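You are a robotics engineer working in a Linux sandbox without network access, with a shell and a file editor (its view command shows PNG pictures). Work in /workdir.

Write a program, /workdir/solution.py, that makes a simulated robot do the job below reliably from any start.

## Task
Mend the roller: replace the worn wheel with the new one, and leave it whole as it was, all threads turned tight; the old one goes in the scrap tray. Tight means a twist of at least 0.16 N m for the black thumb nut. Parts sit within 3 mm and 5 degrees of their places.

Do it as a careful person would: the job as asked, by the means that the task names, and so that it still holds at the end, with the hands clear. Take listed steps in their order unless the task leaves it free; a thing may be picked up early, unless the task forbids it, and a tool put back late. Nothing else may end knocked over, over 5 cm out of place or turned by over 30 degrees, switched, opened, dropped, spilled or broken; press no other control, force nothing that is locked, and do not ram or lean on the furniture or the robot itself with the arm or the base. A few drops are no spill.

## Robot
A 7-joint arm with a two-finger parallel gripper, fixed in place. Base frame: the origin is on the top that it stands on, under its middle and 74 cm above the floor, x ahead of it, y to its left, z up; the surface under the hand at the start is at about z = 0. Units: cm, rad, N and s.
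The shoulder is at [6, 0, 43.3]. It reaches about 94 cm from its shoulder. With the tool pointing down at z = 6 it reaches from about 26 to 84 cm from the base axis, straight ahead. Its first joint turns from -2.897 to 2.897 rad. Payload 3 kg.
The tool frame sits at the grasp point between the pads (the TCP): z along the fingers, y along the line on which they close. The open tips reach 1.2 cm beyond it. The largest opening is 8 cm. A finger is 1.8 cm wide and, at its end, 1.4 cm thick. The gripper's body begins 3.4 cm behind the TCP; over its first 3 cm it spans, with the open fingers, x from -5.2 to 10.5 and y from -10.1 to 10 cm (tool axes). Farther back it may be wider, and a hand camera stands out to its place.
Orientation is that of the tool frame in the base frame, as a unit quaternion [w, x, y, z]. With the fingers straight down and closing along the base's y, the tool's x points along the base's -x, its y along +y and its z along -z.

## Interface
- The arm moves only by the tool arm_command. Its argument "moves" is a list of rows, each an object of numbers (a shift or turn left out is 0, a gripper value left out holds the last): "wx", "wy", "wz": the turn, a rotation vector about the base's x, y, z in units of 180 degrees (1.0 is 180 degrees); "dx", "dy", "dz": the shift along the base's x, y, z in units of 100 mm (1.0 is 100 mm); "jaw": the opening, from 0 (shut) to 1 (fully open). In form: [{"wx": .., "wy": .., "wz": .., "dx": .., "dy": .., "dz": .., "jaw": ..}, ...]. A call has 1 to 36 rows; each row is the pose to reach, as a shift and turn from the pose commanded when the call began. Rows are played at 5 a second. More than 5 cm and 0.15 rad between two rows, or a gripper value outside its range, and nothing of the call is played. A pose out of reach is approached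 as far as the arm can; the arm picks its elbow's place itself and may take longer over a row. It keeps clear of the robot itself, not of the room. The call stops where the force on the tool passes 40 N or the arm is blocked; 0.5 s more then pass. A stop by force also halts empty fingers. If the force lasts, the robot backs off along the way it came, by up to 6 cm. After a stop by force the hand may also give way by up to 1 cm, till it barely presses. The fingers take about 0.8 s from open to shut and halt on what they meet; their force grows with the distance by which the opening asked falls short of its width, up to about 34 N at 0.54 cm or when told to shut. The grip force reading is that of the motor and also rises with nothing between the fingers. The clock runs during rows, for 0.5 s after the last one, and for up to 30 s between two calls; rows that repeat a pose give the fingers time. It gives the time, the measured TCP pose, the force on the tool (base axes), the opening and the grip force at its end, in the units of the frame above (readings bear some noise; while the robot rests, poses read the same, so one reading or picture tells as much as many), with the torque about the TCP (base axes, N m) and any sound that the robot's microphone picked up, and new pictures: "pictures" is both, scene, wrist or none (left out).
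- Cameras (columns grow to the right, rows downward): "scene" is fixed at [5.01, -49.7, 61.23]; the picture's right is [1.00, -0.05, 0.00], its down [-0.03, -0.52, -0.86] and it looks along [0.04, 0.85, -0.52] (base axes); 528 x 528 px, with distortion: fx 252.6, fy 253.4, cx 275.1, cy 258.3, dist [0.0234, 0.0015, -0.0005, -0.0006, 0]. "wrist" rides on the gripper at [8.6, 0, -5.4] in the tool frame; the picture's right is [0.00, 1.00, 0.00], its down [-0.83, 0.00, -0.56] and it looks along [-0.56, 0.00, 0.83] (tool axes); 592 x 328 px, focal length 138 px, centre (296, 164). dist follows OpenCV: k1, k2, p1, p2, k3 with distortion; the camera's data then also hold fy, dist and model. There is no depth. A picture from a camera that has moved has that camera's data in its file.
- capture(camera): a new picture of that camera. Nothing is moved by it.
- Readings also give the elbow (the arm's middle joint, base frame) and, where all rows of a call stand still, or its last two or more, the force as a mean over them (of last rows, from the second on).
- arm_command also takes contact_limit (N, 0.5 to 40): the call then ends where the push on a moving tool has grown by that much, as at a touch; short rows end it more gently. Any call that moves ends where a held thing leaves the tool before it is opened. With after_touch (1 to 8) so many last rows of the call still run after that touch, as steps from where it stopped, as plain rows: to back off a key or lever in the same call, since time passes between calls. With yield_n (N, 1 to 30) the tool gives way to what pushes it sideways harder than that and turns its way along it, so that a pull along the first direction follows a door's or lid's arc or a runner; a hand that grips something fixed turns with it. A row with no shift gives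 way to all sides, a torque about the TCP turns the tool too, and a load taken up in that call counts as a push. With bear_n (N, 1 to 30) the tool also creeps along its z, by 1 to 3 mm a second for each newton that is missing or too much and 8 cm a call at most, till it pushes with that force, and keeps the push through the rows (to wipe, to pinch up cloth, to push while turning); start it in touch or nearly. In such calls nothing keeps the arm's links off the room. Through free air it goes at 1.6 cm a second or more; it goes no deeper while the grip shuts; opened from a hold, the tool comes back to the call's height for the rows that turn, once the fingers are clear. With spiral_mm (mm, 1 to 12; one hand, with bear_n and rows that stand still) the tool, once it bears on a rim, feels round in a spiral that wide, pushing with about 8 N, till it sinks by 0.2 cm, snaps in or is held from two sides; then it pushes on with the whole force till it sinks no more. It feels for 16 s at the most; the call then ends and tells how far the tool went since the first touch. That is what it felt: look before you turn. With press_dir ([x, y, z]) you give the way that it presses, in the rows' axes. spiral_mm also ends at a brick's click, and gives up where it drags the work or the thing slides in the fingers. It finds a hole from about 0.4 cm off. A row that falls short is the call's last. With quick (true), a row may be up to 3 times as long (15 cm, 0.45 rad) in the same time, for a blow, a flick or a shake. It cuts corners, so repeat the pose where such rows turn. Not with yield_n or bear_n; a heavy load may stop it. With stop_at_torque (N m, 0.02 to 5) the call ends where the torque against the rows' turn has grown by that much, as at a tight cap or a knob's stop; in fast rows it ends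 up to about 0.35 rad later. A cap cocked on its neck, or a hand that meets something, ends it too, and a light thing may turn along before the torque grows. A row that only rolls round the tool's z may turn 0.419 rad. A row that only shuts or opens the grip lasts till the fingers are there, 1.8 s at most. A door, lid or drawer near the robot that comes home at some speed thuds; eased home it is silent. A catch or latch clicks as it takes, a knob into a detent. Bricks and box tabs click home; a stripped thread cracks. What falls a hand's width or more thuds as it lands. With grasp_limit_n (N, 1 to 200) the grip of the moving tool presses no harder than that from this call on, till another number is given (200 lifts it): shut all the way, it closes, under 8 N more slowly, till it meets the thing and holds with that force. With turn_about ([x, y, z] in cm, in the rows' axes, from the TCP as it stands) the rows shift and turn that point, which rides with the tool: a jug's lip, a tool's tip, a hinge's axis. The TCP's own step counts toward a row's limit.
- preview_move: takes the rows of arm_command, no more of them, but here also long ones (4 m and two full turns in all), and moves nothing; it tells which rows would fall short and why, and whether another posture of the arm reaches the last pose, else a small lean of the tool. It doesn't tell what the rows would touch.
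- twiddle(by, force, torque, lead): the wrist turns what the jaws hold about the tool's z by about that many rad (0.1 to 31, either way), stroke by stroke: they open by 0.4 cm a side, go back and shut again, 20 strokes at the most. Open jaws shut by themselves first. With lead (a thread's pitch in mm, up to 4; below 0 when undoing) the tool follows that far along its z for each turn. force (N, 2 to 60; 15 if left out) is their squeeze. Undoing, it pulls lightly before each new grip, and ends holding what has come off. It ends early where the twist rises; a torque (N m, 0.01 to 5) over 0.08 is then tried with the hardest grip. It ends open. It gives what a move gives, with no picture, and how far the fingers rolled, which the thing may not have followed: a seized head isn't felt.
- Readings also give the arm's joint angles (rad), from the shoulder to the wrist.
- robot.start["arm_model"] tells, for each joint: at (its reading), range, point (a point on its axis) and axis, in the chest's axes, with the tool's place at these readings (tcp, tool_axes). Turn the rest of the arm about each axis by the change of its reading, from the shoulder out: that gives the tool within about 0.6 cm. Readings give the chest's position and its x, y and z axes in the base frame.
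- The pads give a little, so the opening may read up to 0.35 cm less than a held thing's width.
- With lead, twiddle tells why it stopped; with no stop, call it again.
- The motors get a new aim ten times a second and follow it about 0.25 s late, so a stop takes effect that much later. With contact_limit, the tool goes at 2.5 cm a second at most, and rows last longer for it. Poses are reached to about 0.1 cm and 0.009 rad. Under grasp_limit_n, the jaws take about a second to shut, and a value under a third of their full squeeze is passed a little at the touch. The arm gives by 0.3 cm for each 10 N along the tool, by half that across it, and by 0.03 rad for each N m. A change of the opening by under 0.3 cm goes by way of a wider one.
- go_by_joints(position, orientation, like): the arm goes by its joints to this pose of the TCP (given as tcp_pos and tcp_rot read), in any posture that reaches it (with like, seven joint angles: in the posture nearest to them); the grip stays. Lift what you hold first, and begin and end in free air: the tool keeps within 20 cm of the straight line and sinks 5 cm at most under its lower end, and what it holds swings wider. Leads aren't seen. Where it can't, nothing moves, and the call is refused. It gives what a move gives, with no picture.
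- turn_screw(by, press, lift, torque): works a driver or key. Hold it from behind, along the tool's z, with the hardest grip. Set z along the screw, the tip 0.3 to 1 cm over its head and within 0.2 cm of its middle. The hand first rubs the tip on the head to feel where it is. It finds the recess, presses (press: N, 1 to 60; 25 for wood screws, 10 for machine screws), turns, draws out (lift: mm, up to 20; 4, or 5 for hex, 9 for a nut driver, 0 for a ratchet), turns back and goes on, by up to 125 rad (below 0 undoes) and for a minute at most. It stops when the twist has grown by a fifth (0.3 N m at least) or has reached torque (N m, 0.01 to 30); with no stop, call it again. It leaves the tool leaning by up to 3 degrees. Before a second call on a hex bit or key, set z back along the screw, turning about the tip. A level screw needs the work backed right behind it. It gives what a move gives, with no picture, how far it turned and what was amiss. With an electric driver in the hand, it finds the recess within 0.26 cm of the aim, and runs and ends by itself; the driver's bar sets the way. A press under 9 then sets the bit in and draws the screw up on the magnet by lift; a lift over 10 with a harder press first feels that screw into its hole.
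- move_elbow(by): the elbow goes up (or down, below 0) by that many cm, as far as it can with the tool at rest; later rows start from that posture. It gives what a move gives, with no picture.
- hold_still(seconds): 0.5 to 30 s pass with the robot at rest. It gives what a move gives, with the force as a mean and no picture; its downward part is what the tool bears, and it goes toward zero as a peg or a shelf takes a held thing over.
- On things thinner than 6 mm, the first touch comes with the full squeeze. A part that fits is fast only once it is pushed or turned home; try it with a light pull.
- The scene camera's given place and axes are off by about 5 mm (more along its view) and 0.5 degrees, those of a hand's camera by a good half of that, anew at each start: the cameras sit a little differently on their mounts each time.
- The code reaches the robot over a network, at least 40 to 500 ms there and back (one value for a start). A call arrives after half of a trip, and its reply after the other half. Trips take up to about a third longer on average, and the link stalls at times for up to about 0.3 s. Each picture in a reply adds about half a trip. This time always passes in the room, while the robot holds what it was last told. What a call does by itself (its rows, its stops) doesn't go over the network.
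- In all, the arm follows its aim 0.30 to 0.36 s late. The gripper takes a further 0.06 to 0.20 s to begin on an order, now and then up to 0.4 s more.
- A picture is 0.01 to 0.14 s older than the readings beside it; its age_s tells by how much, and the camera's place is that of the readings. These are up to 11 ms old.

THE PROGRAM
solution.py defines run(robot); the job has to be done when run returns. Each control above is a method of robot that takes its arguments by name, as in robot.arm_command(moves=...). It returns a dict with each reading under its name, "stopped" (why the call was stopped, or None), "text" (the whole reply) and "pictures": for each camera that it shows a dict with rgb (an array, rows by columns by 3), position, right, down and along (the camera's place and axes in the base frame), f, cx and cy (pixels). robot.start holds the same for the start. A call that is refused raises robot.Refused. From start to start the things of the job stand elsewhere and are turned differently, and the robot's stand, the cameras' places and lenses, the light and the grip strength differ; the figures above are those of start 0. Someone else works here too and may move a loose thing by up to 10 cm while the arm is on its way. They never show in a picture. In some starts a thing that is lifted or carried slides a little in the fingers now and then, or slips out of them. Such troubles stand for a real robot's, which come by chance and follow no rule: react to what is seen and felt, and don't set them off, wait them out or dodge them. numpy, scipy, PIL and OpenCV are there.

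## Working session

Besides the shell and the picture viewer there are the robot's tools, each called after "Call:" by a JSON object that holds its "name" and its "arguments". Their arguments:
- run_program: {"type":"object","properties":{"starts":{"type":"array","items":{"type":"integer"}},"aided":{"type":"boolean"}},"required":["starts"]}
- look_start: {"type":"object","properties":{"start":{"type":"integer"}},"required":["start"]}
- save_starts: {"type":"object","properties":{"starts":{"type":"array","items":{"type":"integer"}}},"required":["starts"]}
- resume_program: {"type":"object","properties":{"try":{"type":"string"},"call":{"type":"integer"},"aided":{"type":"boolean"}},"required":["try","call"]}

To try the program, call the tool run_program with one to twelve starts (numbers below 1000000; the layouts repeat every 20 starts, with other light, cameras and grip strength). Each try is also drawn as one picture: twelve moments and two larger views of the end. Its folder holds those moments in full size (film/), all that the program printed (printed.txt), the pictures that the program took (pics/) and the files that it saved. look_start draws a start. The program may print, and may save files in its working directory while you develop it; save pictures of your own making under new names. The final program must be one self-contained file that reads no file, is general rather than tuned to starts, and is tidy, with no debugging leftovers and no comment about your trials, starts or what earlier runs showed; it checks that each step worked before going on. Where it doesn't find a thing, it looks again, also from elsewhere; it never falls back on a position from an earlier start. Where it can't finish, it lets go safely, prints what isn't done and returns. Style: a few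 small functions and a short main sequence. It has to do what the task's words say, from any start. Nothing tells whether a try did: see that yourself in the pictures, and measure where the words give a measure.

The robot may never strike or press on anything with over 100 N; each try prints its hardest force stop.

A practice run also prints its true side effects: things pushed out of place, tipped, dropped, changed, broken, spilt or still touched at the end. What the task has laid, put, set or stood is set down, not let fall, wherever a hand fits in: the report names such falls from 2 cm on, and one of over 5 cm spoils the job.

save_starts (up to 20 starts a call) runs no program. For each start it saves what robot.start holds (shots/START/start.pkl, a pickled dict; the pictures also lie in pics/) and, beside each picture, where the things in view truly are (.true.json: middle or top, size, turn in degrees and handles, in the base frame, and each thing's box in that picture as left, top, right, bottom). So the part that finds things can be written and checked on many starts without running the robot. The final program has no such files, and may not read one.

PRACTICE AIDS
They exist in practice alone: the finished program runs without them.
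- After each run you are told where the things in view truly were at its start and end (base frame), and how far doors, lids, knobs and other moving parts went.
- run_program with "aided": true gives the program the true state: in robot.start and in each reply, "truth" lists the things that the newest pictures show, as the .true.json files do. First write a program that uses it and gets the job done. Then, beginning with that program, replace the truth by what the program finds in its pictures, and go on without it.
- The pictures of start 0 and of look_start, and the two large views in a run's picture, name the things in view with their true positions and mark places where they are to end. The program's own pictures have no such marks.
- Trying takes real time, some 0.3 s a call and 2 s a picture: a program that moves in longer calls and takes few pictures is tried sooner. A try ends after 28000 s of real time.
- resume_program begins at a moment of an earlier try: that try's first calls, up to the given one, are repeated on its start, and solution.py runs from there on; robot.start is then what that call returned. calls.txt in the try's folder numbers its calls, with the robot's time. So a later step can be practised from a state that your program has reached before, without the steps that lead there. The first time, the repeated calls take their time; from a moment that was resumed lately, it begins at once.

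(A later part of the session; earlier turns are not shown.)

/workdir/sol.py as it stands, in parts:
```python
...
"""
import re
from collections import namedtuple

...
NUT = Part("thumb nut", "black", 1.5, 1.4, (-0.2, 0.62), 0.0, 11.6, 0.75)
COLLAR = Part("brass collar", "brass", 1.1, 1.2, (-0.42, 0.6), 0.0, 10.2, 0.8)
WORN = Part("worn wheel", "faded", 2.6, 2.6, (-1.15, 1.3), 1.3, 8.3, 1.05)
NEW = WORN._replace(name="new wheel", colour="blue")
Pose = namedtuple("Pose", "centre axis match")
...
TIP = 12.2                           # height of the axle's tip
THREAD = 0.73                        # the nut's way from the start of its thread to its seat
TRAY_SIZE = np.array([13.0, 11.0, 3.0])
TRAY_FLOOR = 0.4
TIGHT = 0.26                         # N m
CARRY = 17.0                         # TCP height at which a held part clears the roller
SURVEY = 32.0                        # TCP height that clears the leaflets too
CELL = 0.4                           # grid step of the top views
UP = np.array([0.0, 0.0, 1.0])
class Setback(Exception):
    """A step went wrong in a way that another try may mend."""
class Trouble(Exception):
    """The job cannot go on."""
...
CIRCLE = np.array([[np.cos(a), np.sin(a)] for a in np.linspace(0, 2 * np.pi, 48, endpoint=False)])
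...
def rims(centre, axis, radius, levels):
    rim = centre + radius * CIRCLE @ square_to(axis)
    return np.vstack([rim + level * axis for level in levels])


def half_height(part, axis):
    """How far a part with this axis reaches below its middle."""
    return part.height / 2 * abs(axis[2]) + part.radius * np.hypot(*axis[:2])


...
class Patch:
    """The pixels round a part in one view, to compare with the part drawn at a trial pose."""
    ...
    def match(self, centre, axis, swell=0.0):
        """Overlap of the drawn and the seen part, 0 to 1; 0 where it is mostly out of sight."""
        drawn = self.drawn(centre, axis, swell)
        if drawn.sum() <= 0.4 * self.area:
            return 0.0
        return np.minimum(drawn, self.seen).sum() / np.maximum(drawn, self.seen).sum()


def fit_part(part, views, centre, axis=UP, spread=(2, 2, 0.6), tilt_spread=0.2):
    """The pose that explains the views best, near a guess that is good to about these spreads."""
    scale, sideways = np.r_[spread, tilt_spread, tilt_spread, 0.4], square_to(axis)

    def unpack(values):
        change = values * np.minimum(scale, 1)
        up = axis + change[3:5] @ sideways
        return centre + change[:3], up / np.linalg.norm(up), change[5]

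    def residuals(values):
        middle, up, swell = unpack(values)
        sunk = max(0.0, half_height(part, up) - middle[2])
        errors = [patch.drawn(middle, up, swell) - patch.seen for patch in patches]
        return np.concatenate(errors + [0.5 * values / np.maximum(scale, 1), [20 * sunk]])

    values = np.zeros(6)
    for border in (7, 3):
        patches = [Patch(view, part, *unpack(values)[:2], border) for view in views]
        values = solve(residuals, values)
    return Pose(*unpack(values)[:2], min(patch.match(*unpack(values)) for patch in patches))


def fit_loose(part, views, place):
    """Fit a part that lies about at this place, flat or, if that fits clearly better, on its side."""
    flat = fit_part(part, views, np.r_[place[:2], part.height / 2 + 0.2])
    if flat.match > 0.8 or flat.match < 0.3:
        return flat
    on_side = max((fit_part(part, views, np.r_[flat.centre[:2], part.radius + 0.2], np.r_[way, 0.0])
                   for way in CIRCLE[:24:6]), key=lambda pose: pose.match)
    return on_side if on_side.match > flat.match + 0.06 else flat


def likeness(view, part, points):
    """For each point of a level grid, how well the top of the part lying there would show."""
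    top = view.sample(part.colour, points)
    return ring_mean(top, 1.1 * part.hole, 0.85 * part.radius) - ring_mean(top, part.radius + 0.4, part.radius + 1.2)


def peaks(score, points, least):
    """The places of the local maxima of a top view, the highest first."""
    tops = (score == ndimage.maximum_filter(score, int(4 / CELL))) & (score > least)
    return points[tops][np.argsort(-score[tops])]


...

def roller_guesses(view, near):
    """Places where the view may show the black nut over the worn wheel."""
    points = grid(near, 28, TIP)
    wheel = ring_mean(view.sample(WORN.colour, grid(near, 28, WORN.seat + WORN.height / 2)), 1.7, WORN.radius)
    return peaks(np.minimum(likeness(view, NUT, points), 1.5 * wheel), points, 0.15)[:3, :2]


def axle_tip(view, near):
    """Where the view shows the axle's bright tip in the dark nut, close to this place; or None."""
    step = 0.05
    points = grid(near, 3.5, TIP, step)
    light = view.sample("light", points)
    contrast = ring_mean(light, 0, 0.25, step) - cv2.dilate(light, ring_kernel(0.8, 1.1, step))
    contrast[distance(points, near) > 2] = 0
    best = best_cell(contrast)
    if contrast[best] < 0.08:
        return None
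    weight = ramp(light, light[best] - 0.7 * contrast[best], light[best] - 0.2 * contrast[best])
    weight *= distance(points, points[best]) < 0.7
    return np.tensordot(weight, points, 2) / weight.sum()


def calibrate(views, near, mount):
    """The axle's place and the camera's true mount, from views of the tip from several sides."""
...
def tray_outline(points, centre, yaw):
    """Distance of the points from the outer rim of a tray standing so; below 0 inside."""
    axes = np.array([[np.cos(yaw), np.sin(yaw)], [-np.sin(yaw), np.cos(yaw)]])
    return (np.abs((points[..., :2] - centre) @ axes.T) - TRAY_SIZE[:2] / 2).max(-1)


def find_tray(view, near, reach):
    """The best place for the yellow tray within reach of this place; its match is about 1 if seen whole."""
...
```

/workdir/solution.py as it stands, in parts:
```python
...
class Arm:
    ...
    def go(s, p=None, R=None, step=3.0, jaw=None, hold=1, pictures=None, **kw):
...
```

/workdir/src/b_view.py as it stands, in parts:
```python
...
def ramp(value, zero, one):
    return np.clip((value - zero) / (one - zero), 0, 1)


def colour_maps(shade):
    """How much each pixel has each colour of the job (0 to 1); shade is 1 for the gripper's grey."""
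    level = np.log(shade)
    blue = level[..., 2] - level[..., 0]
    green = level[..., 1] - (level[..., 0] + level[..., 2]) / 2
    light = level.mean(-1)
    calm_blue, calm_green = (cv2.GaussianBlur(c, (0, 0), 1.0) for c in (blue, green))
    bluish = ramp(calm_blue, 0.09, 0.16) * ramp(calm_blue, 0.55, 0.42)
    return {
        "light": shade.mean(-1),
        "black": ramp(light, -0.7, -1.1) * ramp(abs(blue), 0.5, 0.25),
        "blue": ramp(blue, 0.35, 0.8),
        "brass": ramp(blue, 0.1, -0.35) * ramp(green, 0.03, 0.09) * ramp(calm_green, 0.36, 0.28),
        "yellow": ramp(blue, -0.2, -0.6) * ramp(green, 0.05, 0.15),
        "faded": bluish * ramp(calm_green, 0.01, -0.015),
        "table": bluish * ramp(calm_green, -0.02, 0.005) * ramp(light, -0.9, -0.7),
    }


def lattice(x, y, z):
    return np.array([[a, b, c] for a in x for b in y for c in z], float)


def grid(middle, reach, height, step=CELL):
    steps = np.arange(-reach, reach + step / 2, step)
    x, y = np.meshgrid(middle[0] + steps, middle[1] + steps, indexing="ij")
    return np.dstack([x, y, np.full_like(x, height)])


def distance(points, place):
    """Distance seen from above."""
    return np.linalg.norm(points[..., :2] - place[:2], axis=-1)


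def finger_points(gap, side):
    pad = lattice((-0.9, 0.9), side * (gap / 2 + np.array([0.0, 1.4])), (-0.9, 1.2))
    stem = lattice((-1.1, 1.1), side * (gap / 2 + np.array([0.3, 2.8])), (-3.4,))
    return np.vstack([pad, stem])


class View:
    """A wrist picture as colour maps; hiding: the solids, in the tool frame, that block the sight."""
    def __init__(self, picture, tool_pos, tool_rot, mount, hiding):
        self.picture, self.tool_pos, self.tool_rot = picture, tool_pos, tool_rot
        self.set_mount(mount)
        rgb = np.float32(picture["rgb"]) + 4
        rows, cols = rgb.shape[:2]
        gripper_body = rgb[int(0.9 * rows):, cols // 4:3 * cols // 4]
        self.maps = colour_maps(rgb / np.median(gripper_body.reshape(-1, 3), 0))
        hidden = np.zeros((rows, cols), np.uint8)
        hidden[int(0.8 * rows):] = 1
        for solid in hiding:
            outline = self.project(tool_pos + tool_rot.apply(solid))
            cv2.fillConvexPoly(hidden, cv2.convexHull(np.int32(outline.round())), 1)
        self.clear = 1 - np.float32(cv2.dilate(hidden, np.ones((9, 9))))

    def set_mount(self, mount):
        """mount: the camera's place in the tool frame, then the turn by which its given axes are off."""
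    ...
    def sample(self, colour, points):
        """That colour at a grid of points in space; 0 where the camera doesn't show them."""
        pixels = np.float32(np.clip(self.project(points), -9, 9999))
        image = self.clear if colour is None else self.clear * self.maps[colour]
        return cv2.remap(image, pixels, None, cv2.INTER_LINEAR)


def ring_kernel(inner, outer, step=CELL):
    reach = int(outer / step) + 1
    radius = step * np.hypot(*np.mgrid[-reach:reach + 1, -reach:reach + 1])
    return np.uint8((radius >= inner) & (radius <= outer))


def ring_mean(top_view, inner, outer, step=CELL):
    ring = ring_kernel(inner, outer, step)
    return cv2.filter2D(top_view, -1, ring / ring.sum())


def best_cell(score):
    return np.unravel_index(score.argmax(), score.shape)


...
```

View /workdir/v/a.png

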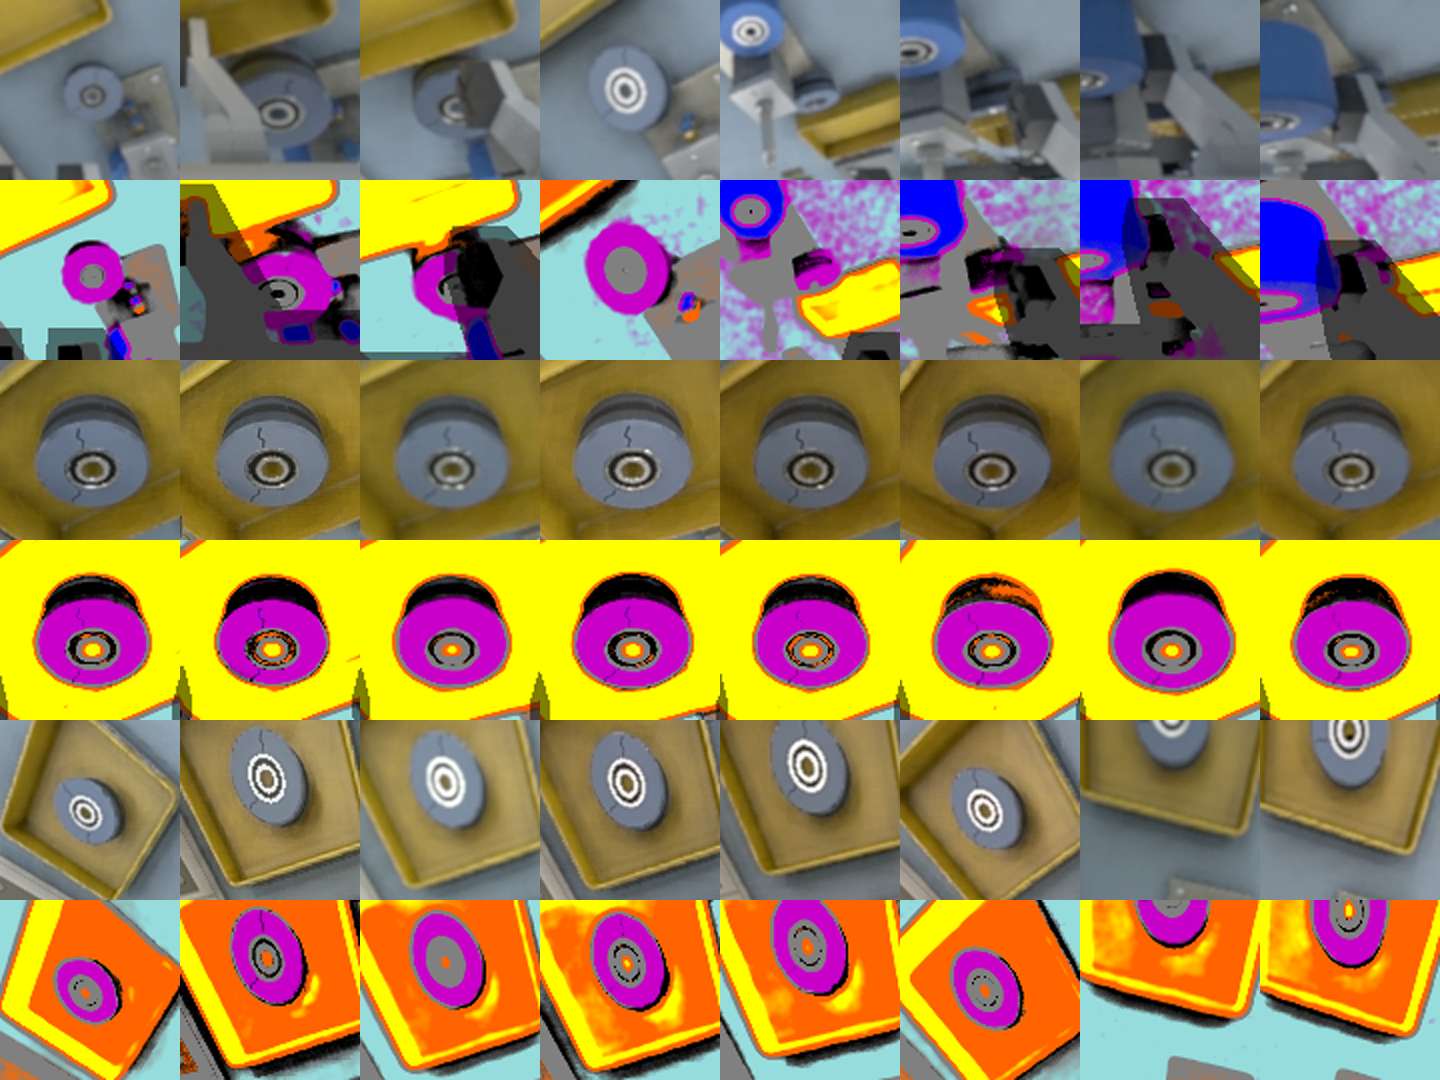

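```bash
cd /workdir && python3 - <<'E'
s=open('src/b_view.py').read()
a=s.index('def colour_maps'); b=s.index('def lattice')
s=s[:a]+'''def colour_maps(rgb, clear):
    """How much each pixel has each colour of the job (0 to 1), judged against gripper and table."""
    rows, cols = clear.shape
    rgb = np.float32(rgb) + 4
    gripper_body = rgb[int(0.9 * rows):, cols // 4:3 * cols // 4]
    shade = rgb / np.median(gripper_body.reshape(-1, 3), 0)
    level = np.log(shade)
    light = level.mean(-1)
    blue = level[..., 2] - level[..., 0]
    green = level[..., 1] - (level[..., 0] + level[..., 2]) / 2
    calm_blue, calm_green = (cv2.GaussianBlur(c, (0, 0), 1.0) for c in (blue, green))
    bluish = ramp(calm_blue, 0.09, 0.16) * ramp(calm_blue, 0.55, 0.42)
    table_greens = calm_green[bluish * clear * ramp(light, -0.7, -0.5) > 0.9]
    greener = calm_green - (np.median(table_greens) if len(table_greens) > 2000 else 0.02)
    faded = bluish * ramp(greener, -0.012, -0.035)
    black = ramp(light, -0.7, -1.1) * ramp(abs(blue), 0.5, 0.25)
    return {
        "light": shade.mean(-1),
        "black": black,
        "blue": ramp(blue, 0.35, 0.8),
        "brass": ramp(blue, 0.1, -0.35) * ramp(green, 0.03, 0.09) * ramp(calm_green, 0.36, 0.28),
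        "yellow": ramp(blue, -0.2, -0.6) * ramp(green, 0.05, 0.15),
        "faded": faded,
        "faded or black": np.maximum(faded, black),
        "table": bluish * ramp(greener, -0.04, -0.015) * ramp(light, -0.9, -0.7),
    }


'''+s[b:]
a=s.index('        rgb = np.float32(picture'); b=s.index('        for solid in')
s=s[:a]+'''        hidden = np.zeros(picture["rgb"].shape[:2], np.uint8)
        hidden[int(0.8 * len(hidden)):] = 1
'''+s[b:]
s=s.replace("np.ones((9, 9))))\n","np.ones((9, 9))))\n        self.maps = colour_maps(picture[\"rgb\"], self.clear)\n")
open('src/b_view.py','w').write(s)
s=open('src/a_head.py').read()
s=s.replace('"faded", 2.6','"faded or black", 2.6')
open('src/a_head.py','w').write(s)
s=open('src/c_fit.py').read()
s=s.replace('''    return Pose(*unpack(values)[:2], min(patch.match(*unpack(values)) for patch in patches))
''','''    middle, up, swell = unpack(values)
    return Pose(middle, up, min(Patch(view, part, middle, up, 4).match(middle, up, swell) for view in views))
''')
a=s.index('def fit_loose'); b=s.index('def likeness')
s=s[:a]+'''def fit_loose(part, views, foot):
    """Fit a part that lies about on this point, flat or, if that fits clearly better, on its side."""
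    flat = fit_part(part, views, foot + UP * part.height / 2)
    if not 0.35 < flat.match < 0.78:
        return flat
    middle = np.r_[flat.centre[:2], foot[2] + part.radius]
    on_side = max((fit_part(part, views, middle, np.r_[way, 0.0]) for way in CIRCLE[:24:6]),
                  key=lambda pose: pose.match)
    return on_side if on_side.match > flat.match + 0.06 else flat


'''+s[b:]
a=s.index('def roller_guesses'); b=s.index('def axle_tip')
s=s[:a]+'''def spot_roller(views, near):
    """The place where at least two views show the black nut over the worn wheel, or None."""
    points, wheel_tops = grid(near, 28, TIP), grid(near, 28, WORN.seat + WORN.height / 2)
    scores = [np.minimum(likeness(view, NUT, points),
                         1.5 * ring_mean(view.sample("faded", wheel_tops), 1.7, WORN.radius)) for view in views]
    for place in peaks(np.sort(scores, 0)[-2], points, 0.2):
        tips = [tip for tip in (axle_tip(view, place) for view in views) if tip is not None]
        if len(tips) >= 2:
            return np.median(tips, 0)[:2]
    return None


'''+s[b:]
open('src/c_fit.py','w').write(s)
E
cat > src/d_bench.py <<'E'
# ---------------------------------------------------------------- room for the hand

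def clearance(free):
    return CELL * ndimage.distance_transform_edt(free)


def bearing(place):
    return np.arctan2(place[1], place[0])


def down(yaw, lean=0.0):
    """Fingers down, their tips leaning toward yaw; the camera is on the side away from yaw."""
    return Rotation.from_euler("yz", [np.pi - lean, yaw])


def above(point, rot, height):
    """The point at this height from which the tool comes to the given one along its fingers."""
    fingers = rot.apply(UP)
    return point + fingers * (height - point[2]) / fingers[2]


def hand_points(gap):
    body = lattice(np.linspace(-5.2, 4.2, 9), np.linspace(-10.1, 10.1, 17), (-3.4, -6.4))
    camera = lattice(np.linspace(5.5, 10.5, 5), np.linspace(-2.5, 2.5, 5), (-3.9, -6.4))
    wrist = rims(np.zeros(3), UP, 6.0, (-10, -16))[::3]
    corners = [finger_points(gap, side) for side in (-1, 1)]
    fingers = [(ends[:, None] + ends).reshape(-1, 3) / 2 for ends in corners]
    return np.vstack([body, camera, wrist, *fingers])


class Bench:
    """What stands round the roller. room: how far each place is from walls, leaflets and edges."""

    def __init__(self, views, axle, tray):
        self.axle, self.tray, self.stack = axle, tray, [WORN, COLLAR, NUT]
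        self.points = grid(axle, 52, 0.0)
        bare = np.max([view.sample("table", self.points) for view in views], 0) > 0.5
        patches, _ = ndimage.label(cv2.morphologyEx(np.uint8(bare), cv2.MORPH_OPEN, ring_kernel(0, 0.9)))
        bare = patches == np.bincount(patches[patches > 0], minlength=2).argmax()
        low = bare | (distance(self.points, axle) < 7) | (tray_outline(self.points, tray.centre, tray.yaw) < 1)
        self.room = clearance(clearance(~low) < 7) - 7
        self.yard = self.free_place(bare, axle, 9)

    def room_at(self, points):
        cells = (np.atleast_2d(points)[:, :2] - self.points[0, 0, :2]) / CELL
        return ndimage.map_coordinates(self.room, cells.T, order=1, mode="nearest")

    def free_place(self, bare, near, wanted):
        """A place of bare table, near this one, where the hand can work all round."""
        space = np.minimum.reduce([clearance(bare), self.room - 7, distance(self.points, self.axle) - 10,
                                   22 - abs(distance(self.points, np.zeros(2)) - 54)])
        best = best_cell(np.minimum(space, wanted) - 0.3 * distance(self.points, near))
        if space[best] < 3:
            raise Setback("there is no free place on the table")
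        return self.points[best]

    def clash(self, points):
        """A cost for these points of the hand coming within a centimetre of what stands here."""
        out, z = distance(points, self.axle), points[:, 2]
        roller = [ROLLER_BODY, (0.5, TIP)] + [(part.radius, part.seat + part.height / 2) for part in self.stack]
        depths = [np.minimum(radius - out, top - z) for radius, top in roller]
        rim = 0.2 - abs(tray_outline(points, self.tray.centre, self.tray.yaw) + 0.2)
        depths += [np.minimum(rim, TRAY_SIZE[2] - z), 1 - 0.2 * z - self.room_at(points)]
        return sum(max(0.0, depth.max() + 1) ** 2 for depth in depths)

    def holds(self, part, pose, view, leans):
        """All ways (TCP, orientation) to hold a part at this pose, the one with the most room first."""
        hand, ways = hand_points(opening(part)), []
        for turn in np.arange(-np.pi, np.pi, np.pi / 12):
            for lean in leans:
                rot = down(bearing(pose.centre) + turn, lean)
                tcp = grasp_point(part, pose, rot)
                way_in = np.vstack([above(tcp, rot, tcp[2] + rise) + rot.apply(hand) for rise in (0, 3, 7, 12)])
                tips = np.array([tcp + rot.apply(finger_points(opening(part), side)[1:8:2]) for side in (-1, 1)])
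                litter = np.mean(view.sample(None, tips) - view.sample("table", tips) + 3 * view.sample("blue", tips))
                askew = rot.apply([0, 1, 0]) @ pose.axis
                cost = self.clash(way_in) + 0.4 * litter + 8 * askew ** 2 + 1.2 * abs(lean) + 0.05 * abs(turn)
                ways.append((cost, tcp, rot))
        return [way[1:] for way in sorted(ways, key=lambda way: way[0])]


def opening(part):
    return 2 * part.radius + 1.6


def grasp_point(part, pose, rot):
    """Where the TCP goes to take the part, with the finger tips just off what it lies on."""
    tcp = pose.centre - rot.apply(UP) * part.grip
    tips = (tcp + rot.apply(finger_points(0.0, 1)))[:, 2].min()
    floor = pose.centre[2] - half_height(part, pose.axis)
    return above(tcp, rot, tcp[2] + max(0.0, floor + 0.2 - tips))


E
cat > src/e_arm.py <<'E'
# ---------------------------------------------------------------- the arm

class Arm:
    """Moves to poses of the base frame, and notices when what it holds is gone."""

    def __init__(self, robot):
        self.robot, self.held = robot, None
        self.read(robot.start)
        self.aim = self.pos, self.rot
        self.roll_middle = np.mean(robot.start["arm_model"]["range"][-1])
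        camera = robot.start["pictures"]["wrist"]["position"]
        self.mount = np.r_[self.rot.inv().apply(camera - self.pos), 0, 0, 0]

    def read(self, reply):
        self.reply, self.stopped, self.gap = reply, reply["stopped"] or "", reply["finger_gap"]
        self.pos = np.array(reply["tcp_pos"], float)
        self.rot = Rotation.from_quat(np.roll(reply["tcp_rot"], -1))

    def fits(self, part):
        return abs(self.gap - 2 * part.radius) < 0.6

    def check_hold(self):
        if self.held and ("left the tool" in self.stopped or not self.fits(self.held)):
            part, self.held = self.held, None
            raise Setback(f"the {part.name} left the fingers")

    def path(self, pos, rot, step, turn_step=0.13):
        """Poses from the commanded one to this one, round the way that the wrist can turn."""
        start, start_rot = self.aim
        change = rot * start_rot.inv()
        spin = 2 * np.arctan2(*change.as_quat()[2:])
        roll = self.reply["joint angles"][-1] + bearing(pos) - bearing(start) - spin
        spin += 2 * np.pi * np.round((roll - self.roll_middle) / (2 * np.pi))
        swing = (Rotation.from_rotvec(-spin * UP) * change).as_rotvec()
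        count = int(max(np.linalg.norm(pos - start) / step, (abs(spin) + np.linalg.norm(swing)) / turn_step)) + 1
        return [(start + (pos - start) * t, Rotation.from_rotvec(spin * t * UP) * Rotation.from_rotvec(swing * t)
                 * start_rot) for t in np.arange(1, count + 1) / count]

    def rows(self, poses):
        start, start_rot = self.aim
        return [dict(zip(("dx", "dy", "dz", "wx", "wy", "wz"),
                         map(float, np.r_[(pos - start) / 10, (rot * start_rot.inv()).as_rotvec() / np.pi])))
                for pos, rot in poses]

    def reaches(self, pos, rot):
        reply = self.robot.preview_move(moves=self.rows(self.path(pos, rot, 10.0, 0.4)))
        return "short" not in reply["text"]

    def feel(self, pos, rot=None, step=3.0, **options):
        """Move straight to a pose; tell whether something stopped the tool on the way."""
        poses = self.path(np.array(pos, float), self.aim[1] if rot is None else rot, step)
        poses += poses[-1:] * 2
        while poses:
            leg, poses = poses[:23], poses[23:]
            self.read(self.robot.arm_command(moves=self.rows(leg), **options))
            if "on the row's line" in self.stopped:
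                way = leg[-1][0] - self.aim[0]
                self.aim = self.aim[0] + way * (way @ (self.pos - self.aim[0])) / max(way @ way, 1e-9), self.aim[1]
            else:
                self.aim = (self.pos, self.rot) if self.stopped else leg[-1]
            self.check_hold()
            if self.stopped:
                return True
        return False

    def move(self, pos, rot=None, **options):
        if self.feel(pos, rot, **options):
            raise Setback(f"the hand was stopped: {self.stopped}")
        if np.linalg.norm(self.pos - pos) > 0.8:
            self.aim = self.pos, self.rot
            raise Setback("the hand fell short of its aim")

    def rise(self, height, **options):
        """Draw back along the fingers to this height, if it is under it."""
        if self.aim[0][2] < height - 0.2:
            self.move(above(*self.aim, height), **options)

    def work(self, control, **options):
        """Run a control after which the commanded pose is the measured one."""
        self.read(control(**options))
        self.aim = self.pos, self.rot
        self.check_hold()
        return self.stopped

    def open(self, gap):
        self.held = None
        self.read(self.robot.arm_command(moves=[{"jaw": min(1.0, gap / 8)}]))

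    def close_on(self, part):
        self.read(self.robot.arm_command(moves=[{"jaw": 0.0}], grasp_limit_n=25))
        if not self.fits(part):
            self.open(opening(part))
            raise Setback(f"the fingers missed the {part.name}")
        self.held = part

    def look(self):
        hiding = [finger_points(self.gap, side) for side in (-1, 1)]
        if self.held:
            hiding.append(rims(np.zeros(3), UP, self.held.radius + 0.3, (-0.3, self.held.height + 0.5)))
        picture = self.robot.capture(camera="wrist")["pictures"]["wrist"]
        return View(picture, self.pos, self.rot, self.mount, hiding)

    def look_from(self, place, height, turn=0.0):
        self.move(np.r_[place[:2], height], down(bearing(place) + turn))
        return self.look()


E
cat > src/f_job.py <<'E'
# ---------------------------------------------------------------- looking round

def locate_tray(arm):
    """Look round from where the hand is, then from either side of it, till the tray shows."""
    arm.rise(SURVEY)
    start = bearing(arm.pos)
    for side in (None, 0.5, -0.5):
        place = arm.pos if side is None else 48 * np.array([np.cos(start + side), np.sin(start + side)])
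        for turn in (0.0, 1.3, -1.3):
            view = arm.look_from(place, max(SURVEY, arm.aim[0][2]), turn)
            tray = find_tray(view, place, 50)
            if tray.match > 0.55:
                return tray, view
    raise Trouble("the scrap tray is nowhere to be seen")


def survey(arm):
    """Find tray and roller, calibrate the camera on the axle, and map the table."""
    tray, view = locate_tray(arm)
    views = [view]
    for nearer, turn in ((0.9, 0.0), (1.0, 0.8), (1.0, -0.8), (0.8, 1.2), (0.8, -1.2)):
        views.append(arm.look_from(nearer * tray.centre, SURVEY, turn))
        axle = spot_roller(views[1:], tray.centre) if len(views) > 2 else None
        if axle is not None:
            break
    else:
        raise Setback("the roller is not to be seen near the tray")
    tray = find_tray(views[1], tray.centre, 10)
    stations = ((SURVEY, 3.0), (SURVEY, 1.0), (22, 0.0), (14.5, 0.0), (14.5, -1.5), (14.5, 1.6))
    round_axle = [arm.look_from(axle, height, turn) for height, turn in stations]
    axle, arm.mount = calibrate(round_axle, axle, arm.mount)
    return Bench(views + round_axle, axle, tray)


# ---------------------------------------------------------------- handling the parts

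class Job:
    """The steps of the repair. Each raises Setback where its check fails."""

    def __init__(self, arm, bench):
        self.arm, self.bench = arm, bench
        self.upright = down(bearing(bench.axle))
        self.last_place = {part: bench.axle for part in bench.stack}
        self.in_hand = None              # pose of the held part in the tool frame
        self.tried = []                  # orientations in which the fingers met something

    def travel(self, point, rot, height=CARRY):
        """Go to this height over a point, above the roller, turning where there is room for it."""
        arm = self.arm
        arm.rise(CARRY)
        goal = above(point, rot, height)
        cruise = max(height, arm.aim[0][2])
        if (rot * arm.aim[1].inv()).magnitude() > 0.3:
            place = next((p for p in (arm.aim[0], goal) if self.bench.room_at(p)[0] > 12), self.bench.axle)
            if distance(arm.aim[0], place) > 1:
                arm.move(np.r_[place[:2], cruise])
            arm.move(np.r_[place[:2], cruise], rot)
        if cruise > height + 1:
            arm.move(np.r_[goal[:2], cruise], rot)
        arm.move(goal, rot)

    def on_axle(self, height):
        return np.r_[self.bench.axle, height]

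    def vantages(self, part):
        """Views for a search: from over the part's last place first, then from all round the roller."""
        bench = self.bench
        last = self.last_place.get(part, bench.axle)
        stations = [(last, CARRY, 0.0)] if bench.room_at(last)[0] > 11 else []
        stations += [(bench.axle, 24, turn) for turn in (0.0, 1.6, 3.1, -1.6)]
        stations += [(bench.yard, 24, 0.0), (bench.yard, SURVEY, 3.1), (bench.tray.centre, SURVEY, 0.0)]
        for place, height, turn in stations:
            self.travel(np.r_[place[:2], 0.0], down(bearing(place) + turn), height)
            yield self.arm.look()

    def guesses(self, part, view):
        """Poses at which this view seems to show the part: on the roller, then on the table."""
        bench, last = self.bench, self.last_place.get(part, self.bench.axle)
        feet = []
        if part in self.last_place and distance(last, bench.axle) < 8:
            foot = part.seat - part.height / 2
            for level in {foot, min(foot, 9.6), ROLLER_BODY[1]}:
                tops = grid(bench.axle, 6, level + part.height)
                feet += [np.r_[top[:2], level] for top in peaks(likeness(view, part, tops), tops, 0.3)
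                         if distance(top, bench.axle) < 3]
        tops = bench.points + UP * (part.height + 0.2)
        score = likeness(view, part, tops) * (bench.room > 1) - 0.005 * distance(tops, last)
        feet += [np.r_[top[:2], 0.2] for top in peaks(score, tops, 0.2)[:4]]
        for foot in feet:
            pose = fit_loose(part, [view], foot)
            if pose.match > 0.55 and abs(pose.centre[2] - half_height(part, pose.axis) - foot[2]) < 2:
                yield pose

    def is_threaded(self, pose):
        return distance(pose.centre, self.bench.axle) < 0.6 and pose.centre[2] > ROLLER_BODY[1]

    def plan(self, part, pose, view, leans=(0.0, 0.15, 0.3, -0.3, -0.6)):
        """The best hold (TCP, orientation) that the arm reaches and that has not failed yet."""
        for tcp, rot in self.bench.holds(part, pose, view, leans):
            fresh = all(abs(rot.apply([0, 1, 0]) @ old.apply([0, 1, 0])) < 0.9 for old in self.tried)
            if fresh and self.arm.reaches(tcp + 1.5 * np.r_[tcp[:2], 0] / distance(tcp, np.zeros(2)), rot):
                return tcp, rot
        self.tried = []
        raise Setback(f"the hand has no way to the {part.name}")

    def find(self, part):
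        """The part's pose, seen from two places, and the closer view."""
        for view in self.vantages(part):
            for guess in self.guesses(part, view):
                if self.is_threaded(guess):
                    return guess, view
                self.travel(*self.plan(part, guess, view), height=max(CARRY, guess.centre[2] + 10))
                closer = self.arm.look()
                pose = fit_part(part, [view, closer], guess.centre, guess.axis)
                if pose.match > 0.55:
                    self.last_place[part] = pose.centre
                    return pose, closer
        raise Setback(f"the {part.name} is nowhere to be seen")

    def pick_up(self, part, pose, view):
        """Take a loose part, after a last look from close by."""
        arm = self.arm
        tcp, rot = self.plan(part, pose, view)
        self.travel(tcp, rot)
        arm.open(opening(part))
        try:
            arm.move(above(tcp, rot, tcp[2] + 4), contact_limit=8)
            seen = fit_part(part, [view, arm.look()], pose.centre, pose.axis, (0.5, 0.5, 0.5))
            if seen.match < 0.55:
                raise Setback(f"the {part.name} is no longer where it lay")
            tcp = grasp_point(part, seen, rot)
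            arm.move(above(tcp, rot, arm.aim[0][2] - 1))
            arm.feel(tcp, step=0.3, contact_limit=5)
        finally:
            if arm.stopped:
                self.tried.append(rot)
        if arm.pos[2] > tcp[2] + 0.45:
            raise Setback(f"the fingers met something beside the {part.name}")
        self.grip(part, seen)
        arm.rise(tcp[2] + 3, step=1.0)

    def grip(self, part, pose):
        """Shut the fingers, which centre the part between them, and note how it sits."""
        self.arm.close_on(part)
        to_tool, flat = self.arm.rot.inv(), np.array([1, 0, 1])
        axis = to_tool.apply(pose.axis) * flat
        self.in_hand = Pose(to_tool.apply(pose.centre - self.arm.pos) * flat, axis / np.linalg.norm(axis), 1.0)
        self.tried = []

    def lean_to_level(self):
        """The lean of the tool at which the held part is level, or as near as the hand allows."""
        x, _, z = self.in_hand.axis
        lean = (np.arctan2(x, z) + 1.75) % np.pi - 1.75
        return 0.0 if abs(lean) < 0.12 else np.clip(lean, -0.7, 0.3)

    def take_off(self, part, middle):
        """Draw a part off the axle; the nut is unscrewed first."""
        arm = self.arm
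        self.travel(self.on_axle(middle), self.upright)
        arm.open(opening(part) + 0.6)
        arm.move(self.on_axle(max(middle + part.grip, TIP - 2.9) + 2), contact_limit=8)
        arm.move(self.on_axle(middle + part.grip), step=0.4, contact_limit=8)
        self.bench.stack = [other for other in self.bench.stack if other != part]
        if part == NUT:
            self.unscrew()
            middle = arm.pos[2] - part.grip
        self.grip(part, Pose(self.on_axle(middle), UP, 1.0))
        arm.move(self.on_axle(TIP + part.height / 2 + part.grip + 1), step=0.5, contact_limit=20)

    def unscrew(self):
        for _ in range(8):
            said = self.arm.work(self.arm.robot.twiddle, by=-31, force=20, lead=-PITCH)
            if "come off" in said:
                return
            if said:
                raise Setback(f"unscrewing stopped: {said}")
        raise Setback("the nut does not come off")

    def fetch(self, part):
        """Take the part from wherever it is, and lift it clear."""
        if part in self.bench.stack:
            return self.take_off(part, part.seat)
        pose, view = self.find(part)
        if self.is_threaded(pose):
            return self.take_off(part, max(part.seat, pose.centre[2]))
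        return self.pick_up(part, pose, view)

    def tcp_for(self, foot, rot):
        """Where the TCP is when the held part stands on this point."""
        centre = foot + UP * half_height(self.arm.held, rot.apply(self.in_hand.axis))
        return centre - rot.apply(self.in_hand.centre)

    def set_down(self, tcp):
        """Lower the held part till it touches, about here, and let go."""
        arm, part = self.arm, self.arm.held
        arm.move(tcp + 1.4 * UP, contact_limit=5)
        if not arm.feel(tcp - 1.5 * UP, step=0.2, contact_limit=3):
            raise Setback(f"nothing bears the {part.name}")
        self.last_place[part] = arm.pos + arm.rot.apply(self.in_hand.centre)
        arm.open(2 * part.radius + 1.2)
        arm.rise(arm.pos[2] + 4, step=1.0)

    def park(self, part):
        """Set the held part down flat on bare table."""
        bench = self.bench
        rot = down(bearing(bench.yard), self.lean_to_level())
        self.travel(above(bench.yard, down(0), CARRY), rot)
        place = bench.free_place(self.arm.look().sample("table", bench.points) > 0.5, bench.yard, 5.5)
        self.arm.move(np.r_[self.tcp_for(place, rot)[:2], CARRY])
        self.set_down(self.tcp_for(place, rot))

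    def look_for_tray(self):
        view = self.arm.look()
        tray = find_tray(view, self.bench.tray.centre, 14)
        if tray.match < 0.2:
            raise Setback("the scrap tray is not where it was")
        moved = distance(tray.centre, self.bench.tray.centre) > 1
        self.bench.tray = tray
        return view, moved

    def scrap(self, part):
        """Set the held wheel down in the middle of the tray, and see that it lies there."""
        arm, bench = self.arm, self.bench
        self.travel(self.on_axle(CARRY), self.upright, 24)
        for _ in range(4):
            view, _ = self.look_for_tray()
            foot = np.r_[bench.tray.centre, TRAY_FLOOR]
            _, rot = self.plan(part, Pose(foot + UP * part.height / 2, UP, 1.0), view, [0.0])
            self.travel(self.tcp_for(foot, rot), rot)
            arm.move(self.tcp_for(foot + 5 * UP, rot), contact_limit=5)
            if not self.look_for_tray()[1]:
                break
            arm.rise(CARRY)
        else:
            raise Setback("the scrap tray does not stay put")
        self.set_down(self.tcp_for(foot, rot))
        if not self.is_scrapped(arm.look()):
            raise Setback(f"the {part.name} is not lying in the tray")

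    def is_scrapped(self, view):
        tray = self.bench.tray
        pose = fit_part(WORN, [view], np.r_[self.last_place[WORN][:2], TRAY_FLOOR + WORN.height / 2], UP, (2, 2, 0.1))
        return pose.match > 0.5 and tray_outline(pose.centre, tray.centre, tray.yaw) < -2

    def slide_on(self, part, middle):
        """Bring the held part over the axle and feel it down till its middle is at this height."""
        arm, rot = self.arm, self.upright
        home = self.tcp_for(self.on_axle(middle - part.height / 2), rot)
        self.travel(home, rot)
        arm.move(self.tcp_for(self.on_axle(TIP + 0.9), rot), step=1.0)
        arm.feel(home - 0.6 * UP, step=0.2, contact_limit=3)
        for attempt in range(5):
            if arm.pos[2] < home[2] + 0.55 and (attempt > 0 or part != NUT):
                break
            arm.work(arm.robot.arm_command, moves=[{}] * 3, bear_n=8, spiral_mm=5)
        if arm.pos[2] > home[2] + 0.55 or distance(arm.pos, home) > 0.8:
            raise Setback(f"the {part.name} does not go on the axle")
        self.last_place[part] = self.bench.axle
        arm.open(opening(part))

    def mount(self, part):
        """Put the held part on the axle, and see that it sits there."""
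        if self.lean_to_level():
            raise Setback(f"the {part.name} needs a straight grip")
        self.slide_on(part, part.seat + (THREAD if part == NUT else 0.0))
        if part == NUT:
            self.tighten()
        view = self.arm.look_from(self.bench.axle, 15) if part == NUT else self.look_at_axle()
        if not self.is_seated(part, view):
            raise Setback(f"the {part.name} is not in its seat")
        self.bench.stack.append(part)

    def look_at_axle(self):
        self.arm.move(self.on_axle(15), step=1.0)
        return self.arm.look()

    def is_seated(self, part, view):
        if part == NUT:
            tip = axle_tip(view, self.bench.axle)
            return tip is not None and distance(tip, self.bench.axle) < 0.3
        pose = fit_part(part, [view], self.on_axle(part.seat), UP, (0.02, 0.02, 1.0))
        return pose.match > 0.45 and abs(pose.centre[2] - part.seat) < 0.4

    def tighten(self):
        """Run the nut down its thread till the twist is reached, and once more to be sure."""
        arm, turned, stops = self.arm, 0.0, 0
        arm.move(self.on_axle(NUT.seat + THREAD + NUT.grip), step=0.5)
        while stops < 2:
            said = arm.work(arm.robot.twiddle, by=31 if stops == 0 else 2, force=20, lead=PITCH, torque=TIGHT)
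            turned += abs(arm.reply["fingers rolled"])
            stops = stops + 1 if "rose to the torque" in said else 0
            if (said and not stops) or turned > 1.5 * THREAD_TURN:
                raise Setback("the nut does not take on its thread")
        if turned < 0.75 * THREAD_TURN:
            raise Setback("the nut binds before it is down")

    def shift(self, part, deliver):
        """Fetch a part and deliver it, starting anew from wherever it ends up after a setback."""
        for _ in range(TRIES):
            try:
                self.recover()
                self.fetch(part)
                deliver(part)
                return
            except Setback as setback:
                print(f"Trying again: {setback}.")
                if self.in_hand and not self.arm.held and "left the fingers" in str(setback):
                    self.last_place[part] = self.arm.pos
        raise Trouble(f"the {part.name} could not be moved")

    def recover(self):
        """Get the hand clear and empty, and let whatever fell come to rest."""
        self.arm.rise(CARRY, step=1.0)
        if self.arm.held:
            self.park(self.arm.held)


# ---------------------------------------------------------------- the repair

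def run(robot):
    arm = Arm(robot)
    job = Job(arm, survey(arm))
    job.shift(NUT, job.park)
    job.shift(COLLAR, job.park)
    job.shift(WORN, job.scrap)
    for part in (NEW, COLLAR, NUT):
        job.shift(part, job.mount)
    arm.rise(SURVEY)
    print("Done.")
E
python3 - <<'E'
s=open('/workdir/src/a_head.py').read()
s=s.replace('''TRAY_SIZE =''','''PITCH = 1.25                         # mm
THREAD_TURN = 2 * np.pi * THREAD * 10 / PITCH
ROLLER_BODY = (3.5, 6.8)             # radius and height of what carries the axle
TRAY_SIZE =''').replace("CELL =","TRIES = 8\nCELL =").replace("import re\n","")
open('/workdir/src/a_head.py','w').write(s)
E
cat > dev/tail.py <<'E'


# ======== dev harness
import pickle as _pk, sys as _sys, traceback as _tb, time as _time, builtins as _bi
_LOG = []; _F = open("log.txt", "w")
def _note(*a): _bi.print(*a, file=_F, flush=True)
def print(*a): _note("PRINT", *a); _bi.print(*a)
class _Spy:
    def __init__(s, r):
        s._r = r; s.start = r.start; s.Refused = r.Refused; s.n = 0; s._keep("start", {}, r.start, "")
    def _keep(s, name, kw, rep, where):
        d = dict(rep); d["pictures"] = {k: dict(v, rgb=cv2.imencode(".png", v["rgb"])[1]) for k, v in (rep.get("pictures") or {}).items()}
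        _LOG.append((name, kw, d, where))
    def __getattr__(s, name):
        f = getattr(s._r, name)
        def call(**kw):
            st = [x.name for x in _tb.extract_stack()[:-1] if x.filename == _tb.extract_stack()[-1].filename]
            where = ">".join(x for x in st if x not in ("run", "_run", "<module>", "feel", "move", "shift"))
            rep = _HOOK(s._r, name, kw, st, f) if _HOOK else f(**kw)
            s.n += 1; s._keep(name, kw, rep, where)
            if name == "preview_move": _note(s.n, where, "PREVIEW", rep["text"][:300].replace("\n", " | "))
            elif name == "capture": _note(s.n, where, "PIC")
            else: _note(s.n, where, name if name != "arm_command" else len(kw["moves"]), rep["clock"], rep["tcp_pos"], "gap", rep["finger_gap"], "F", rep["wrist_force"], rep.get("fingers rolled", ""), (rep["stopped"] or "")[:60])
            return rep
        return call
def _wrap(name):
    f = globals()[name]
    def g(*a, **k):
        r = f(*a, **k)
        if name == "fit_part": _note("    fit", a[0].name, len(a[1]), r.centre.round(2), "tilt %.0f match %.2f" % (np.degrees(np.arccos(min(1, abs(r.axis[2])))), r.match))
        else: _note("    " + name, r)
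        return r
    globals()[name] = g
for _n in ("fit_part", "find_tray", "calibrate", "spot_roller"): _wrap(_n)
_HOOK = None
_run = run
def run(robot):
    np.set_printoptions(precision=2, suppress=True, linewidth=200)
    try: _run(_Spy(robot))
    except Exception: _note(_tb.format_exc()); raise
    finally: _pk.dump(_LOG, open("log.pkl", "wb"))
E
cat > dev/mk.sh <<'E'
#!/bin/bash
cd /workdir; cat src/[a-z]_*.py > sol.py; cat sol.py dev/tail.py $1 > solution.py; python3 -c "import sol"
E
bash dev/mk.sh
```

```text
(no output)
```

Call:
{"name": "run_program", "arguments": {"starts": [0]}}

```text
start 0: the program ran to its end; ended at 685 s after 164 calls; force stops 0; side effects: none; picture: runs/012_start0/film.png
truly, at the start (base frame, cm): new wheel middle [48.2, 23.3, 1.9], turned 1.0 degrees; brass collar middle [53.6, 21.3, 10.2], turned -135.0 degrees; black thumb nut middle [53.6, 21.3, 11.6], turned -135.0 degrees; worn wheel middle [53.6, 21.3, 8.3], turned -135.0 degrees; scrap tray top [46.5, 7.2, 0.4], turned -135.0 degrees; scrap tray middle [46.5, 7.2, 1.5], turned -135.0 degrees; roller parts board middle [62.8, 31.9, 1.0], turned -135.0 degrees; roller leaflet middle [72.3, 5.7, 13.3], turned -136.0 degrees; brass terminal block middle [26.0, 7.2, 0.5], turned -132.0 degrees; bypass diode middle [31.0, -1.9, 1.5], turned -135.0 degrees; brass terminal block middle [22.5, 3.7, 0.5], turned -137.0 degrees; bypass diode middle [27.8, -5.2, 1.5], turned 45.0 degrees
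truly, at the end (base frame, cm): new wheel middle [53.6, 21.3, 8.3], turned 56.0 degrees; brass collar middle [53.6, 21.4, 10.2], turned -134.0 degrees; black thumb nut middle [53.6, 21.3, 11.6], turned 32.0 degrees; worn wheel middle [46.5, 7.4, 1.7], turned -162.0 degrees; scrap tray top [46.5, 7.2, 0.4], turned -135.0 degrees; roller leaflet middle [72.3, 5.7, 13.3], turned -136.0 degrees; roller parts board middle [62.8, 31.9, 1.0], turned -135.0 degrees; scrap tray middle [46.5, 7.2, 1.5], turned -135.0 degrees; brass terminal block middle [26.0, 7.2, 0.5], turned -132.0 degrees; bypass diode middle [31.0, -1.9, 1.5], turned -135.0 degrees
Done.
```

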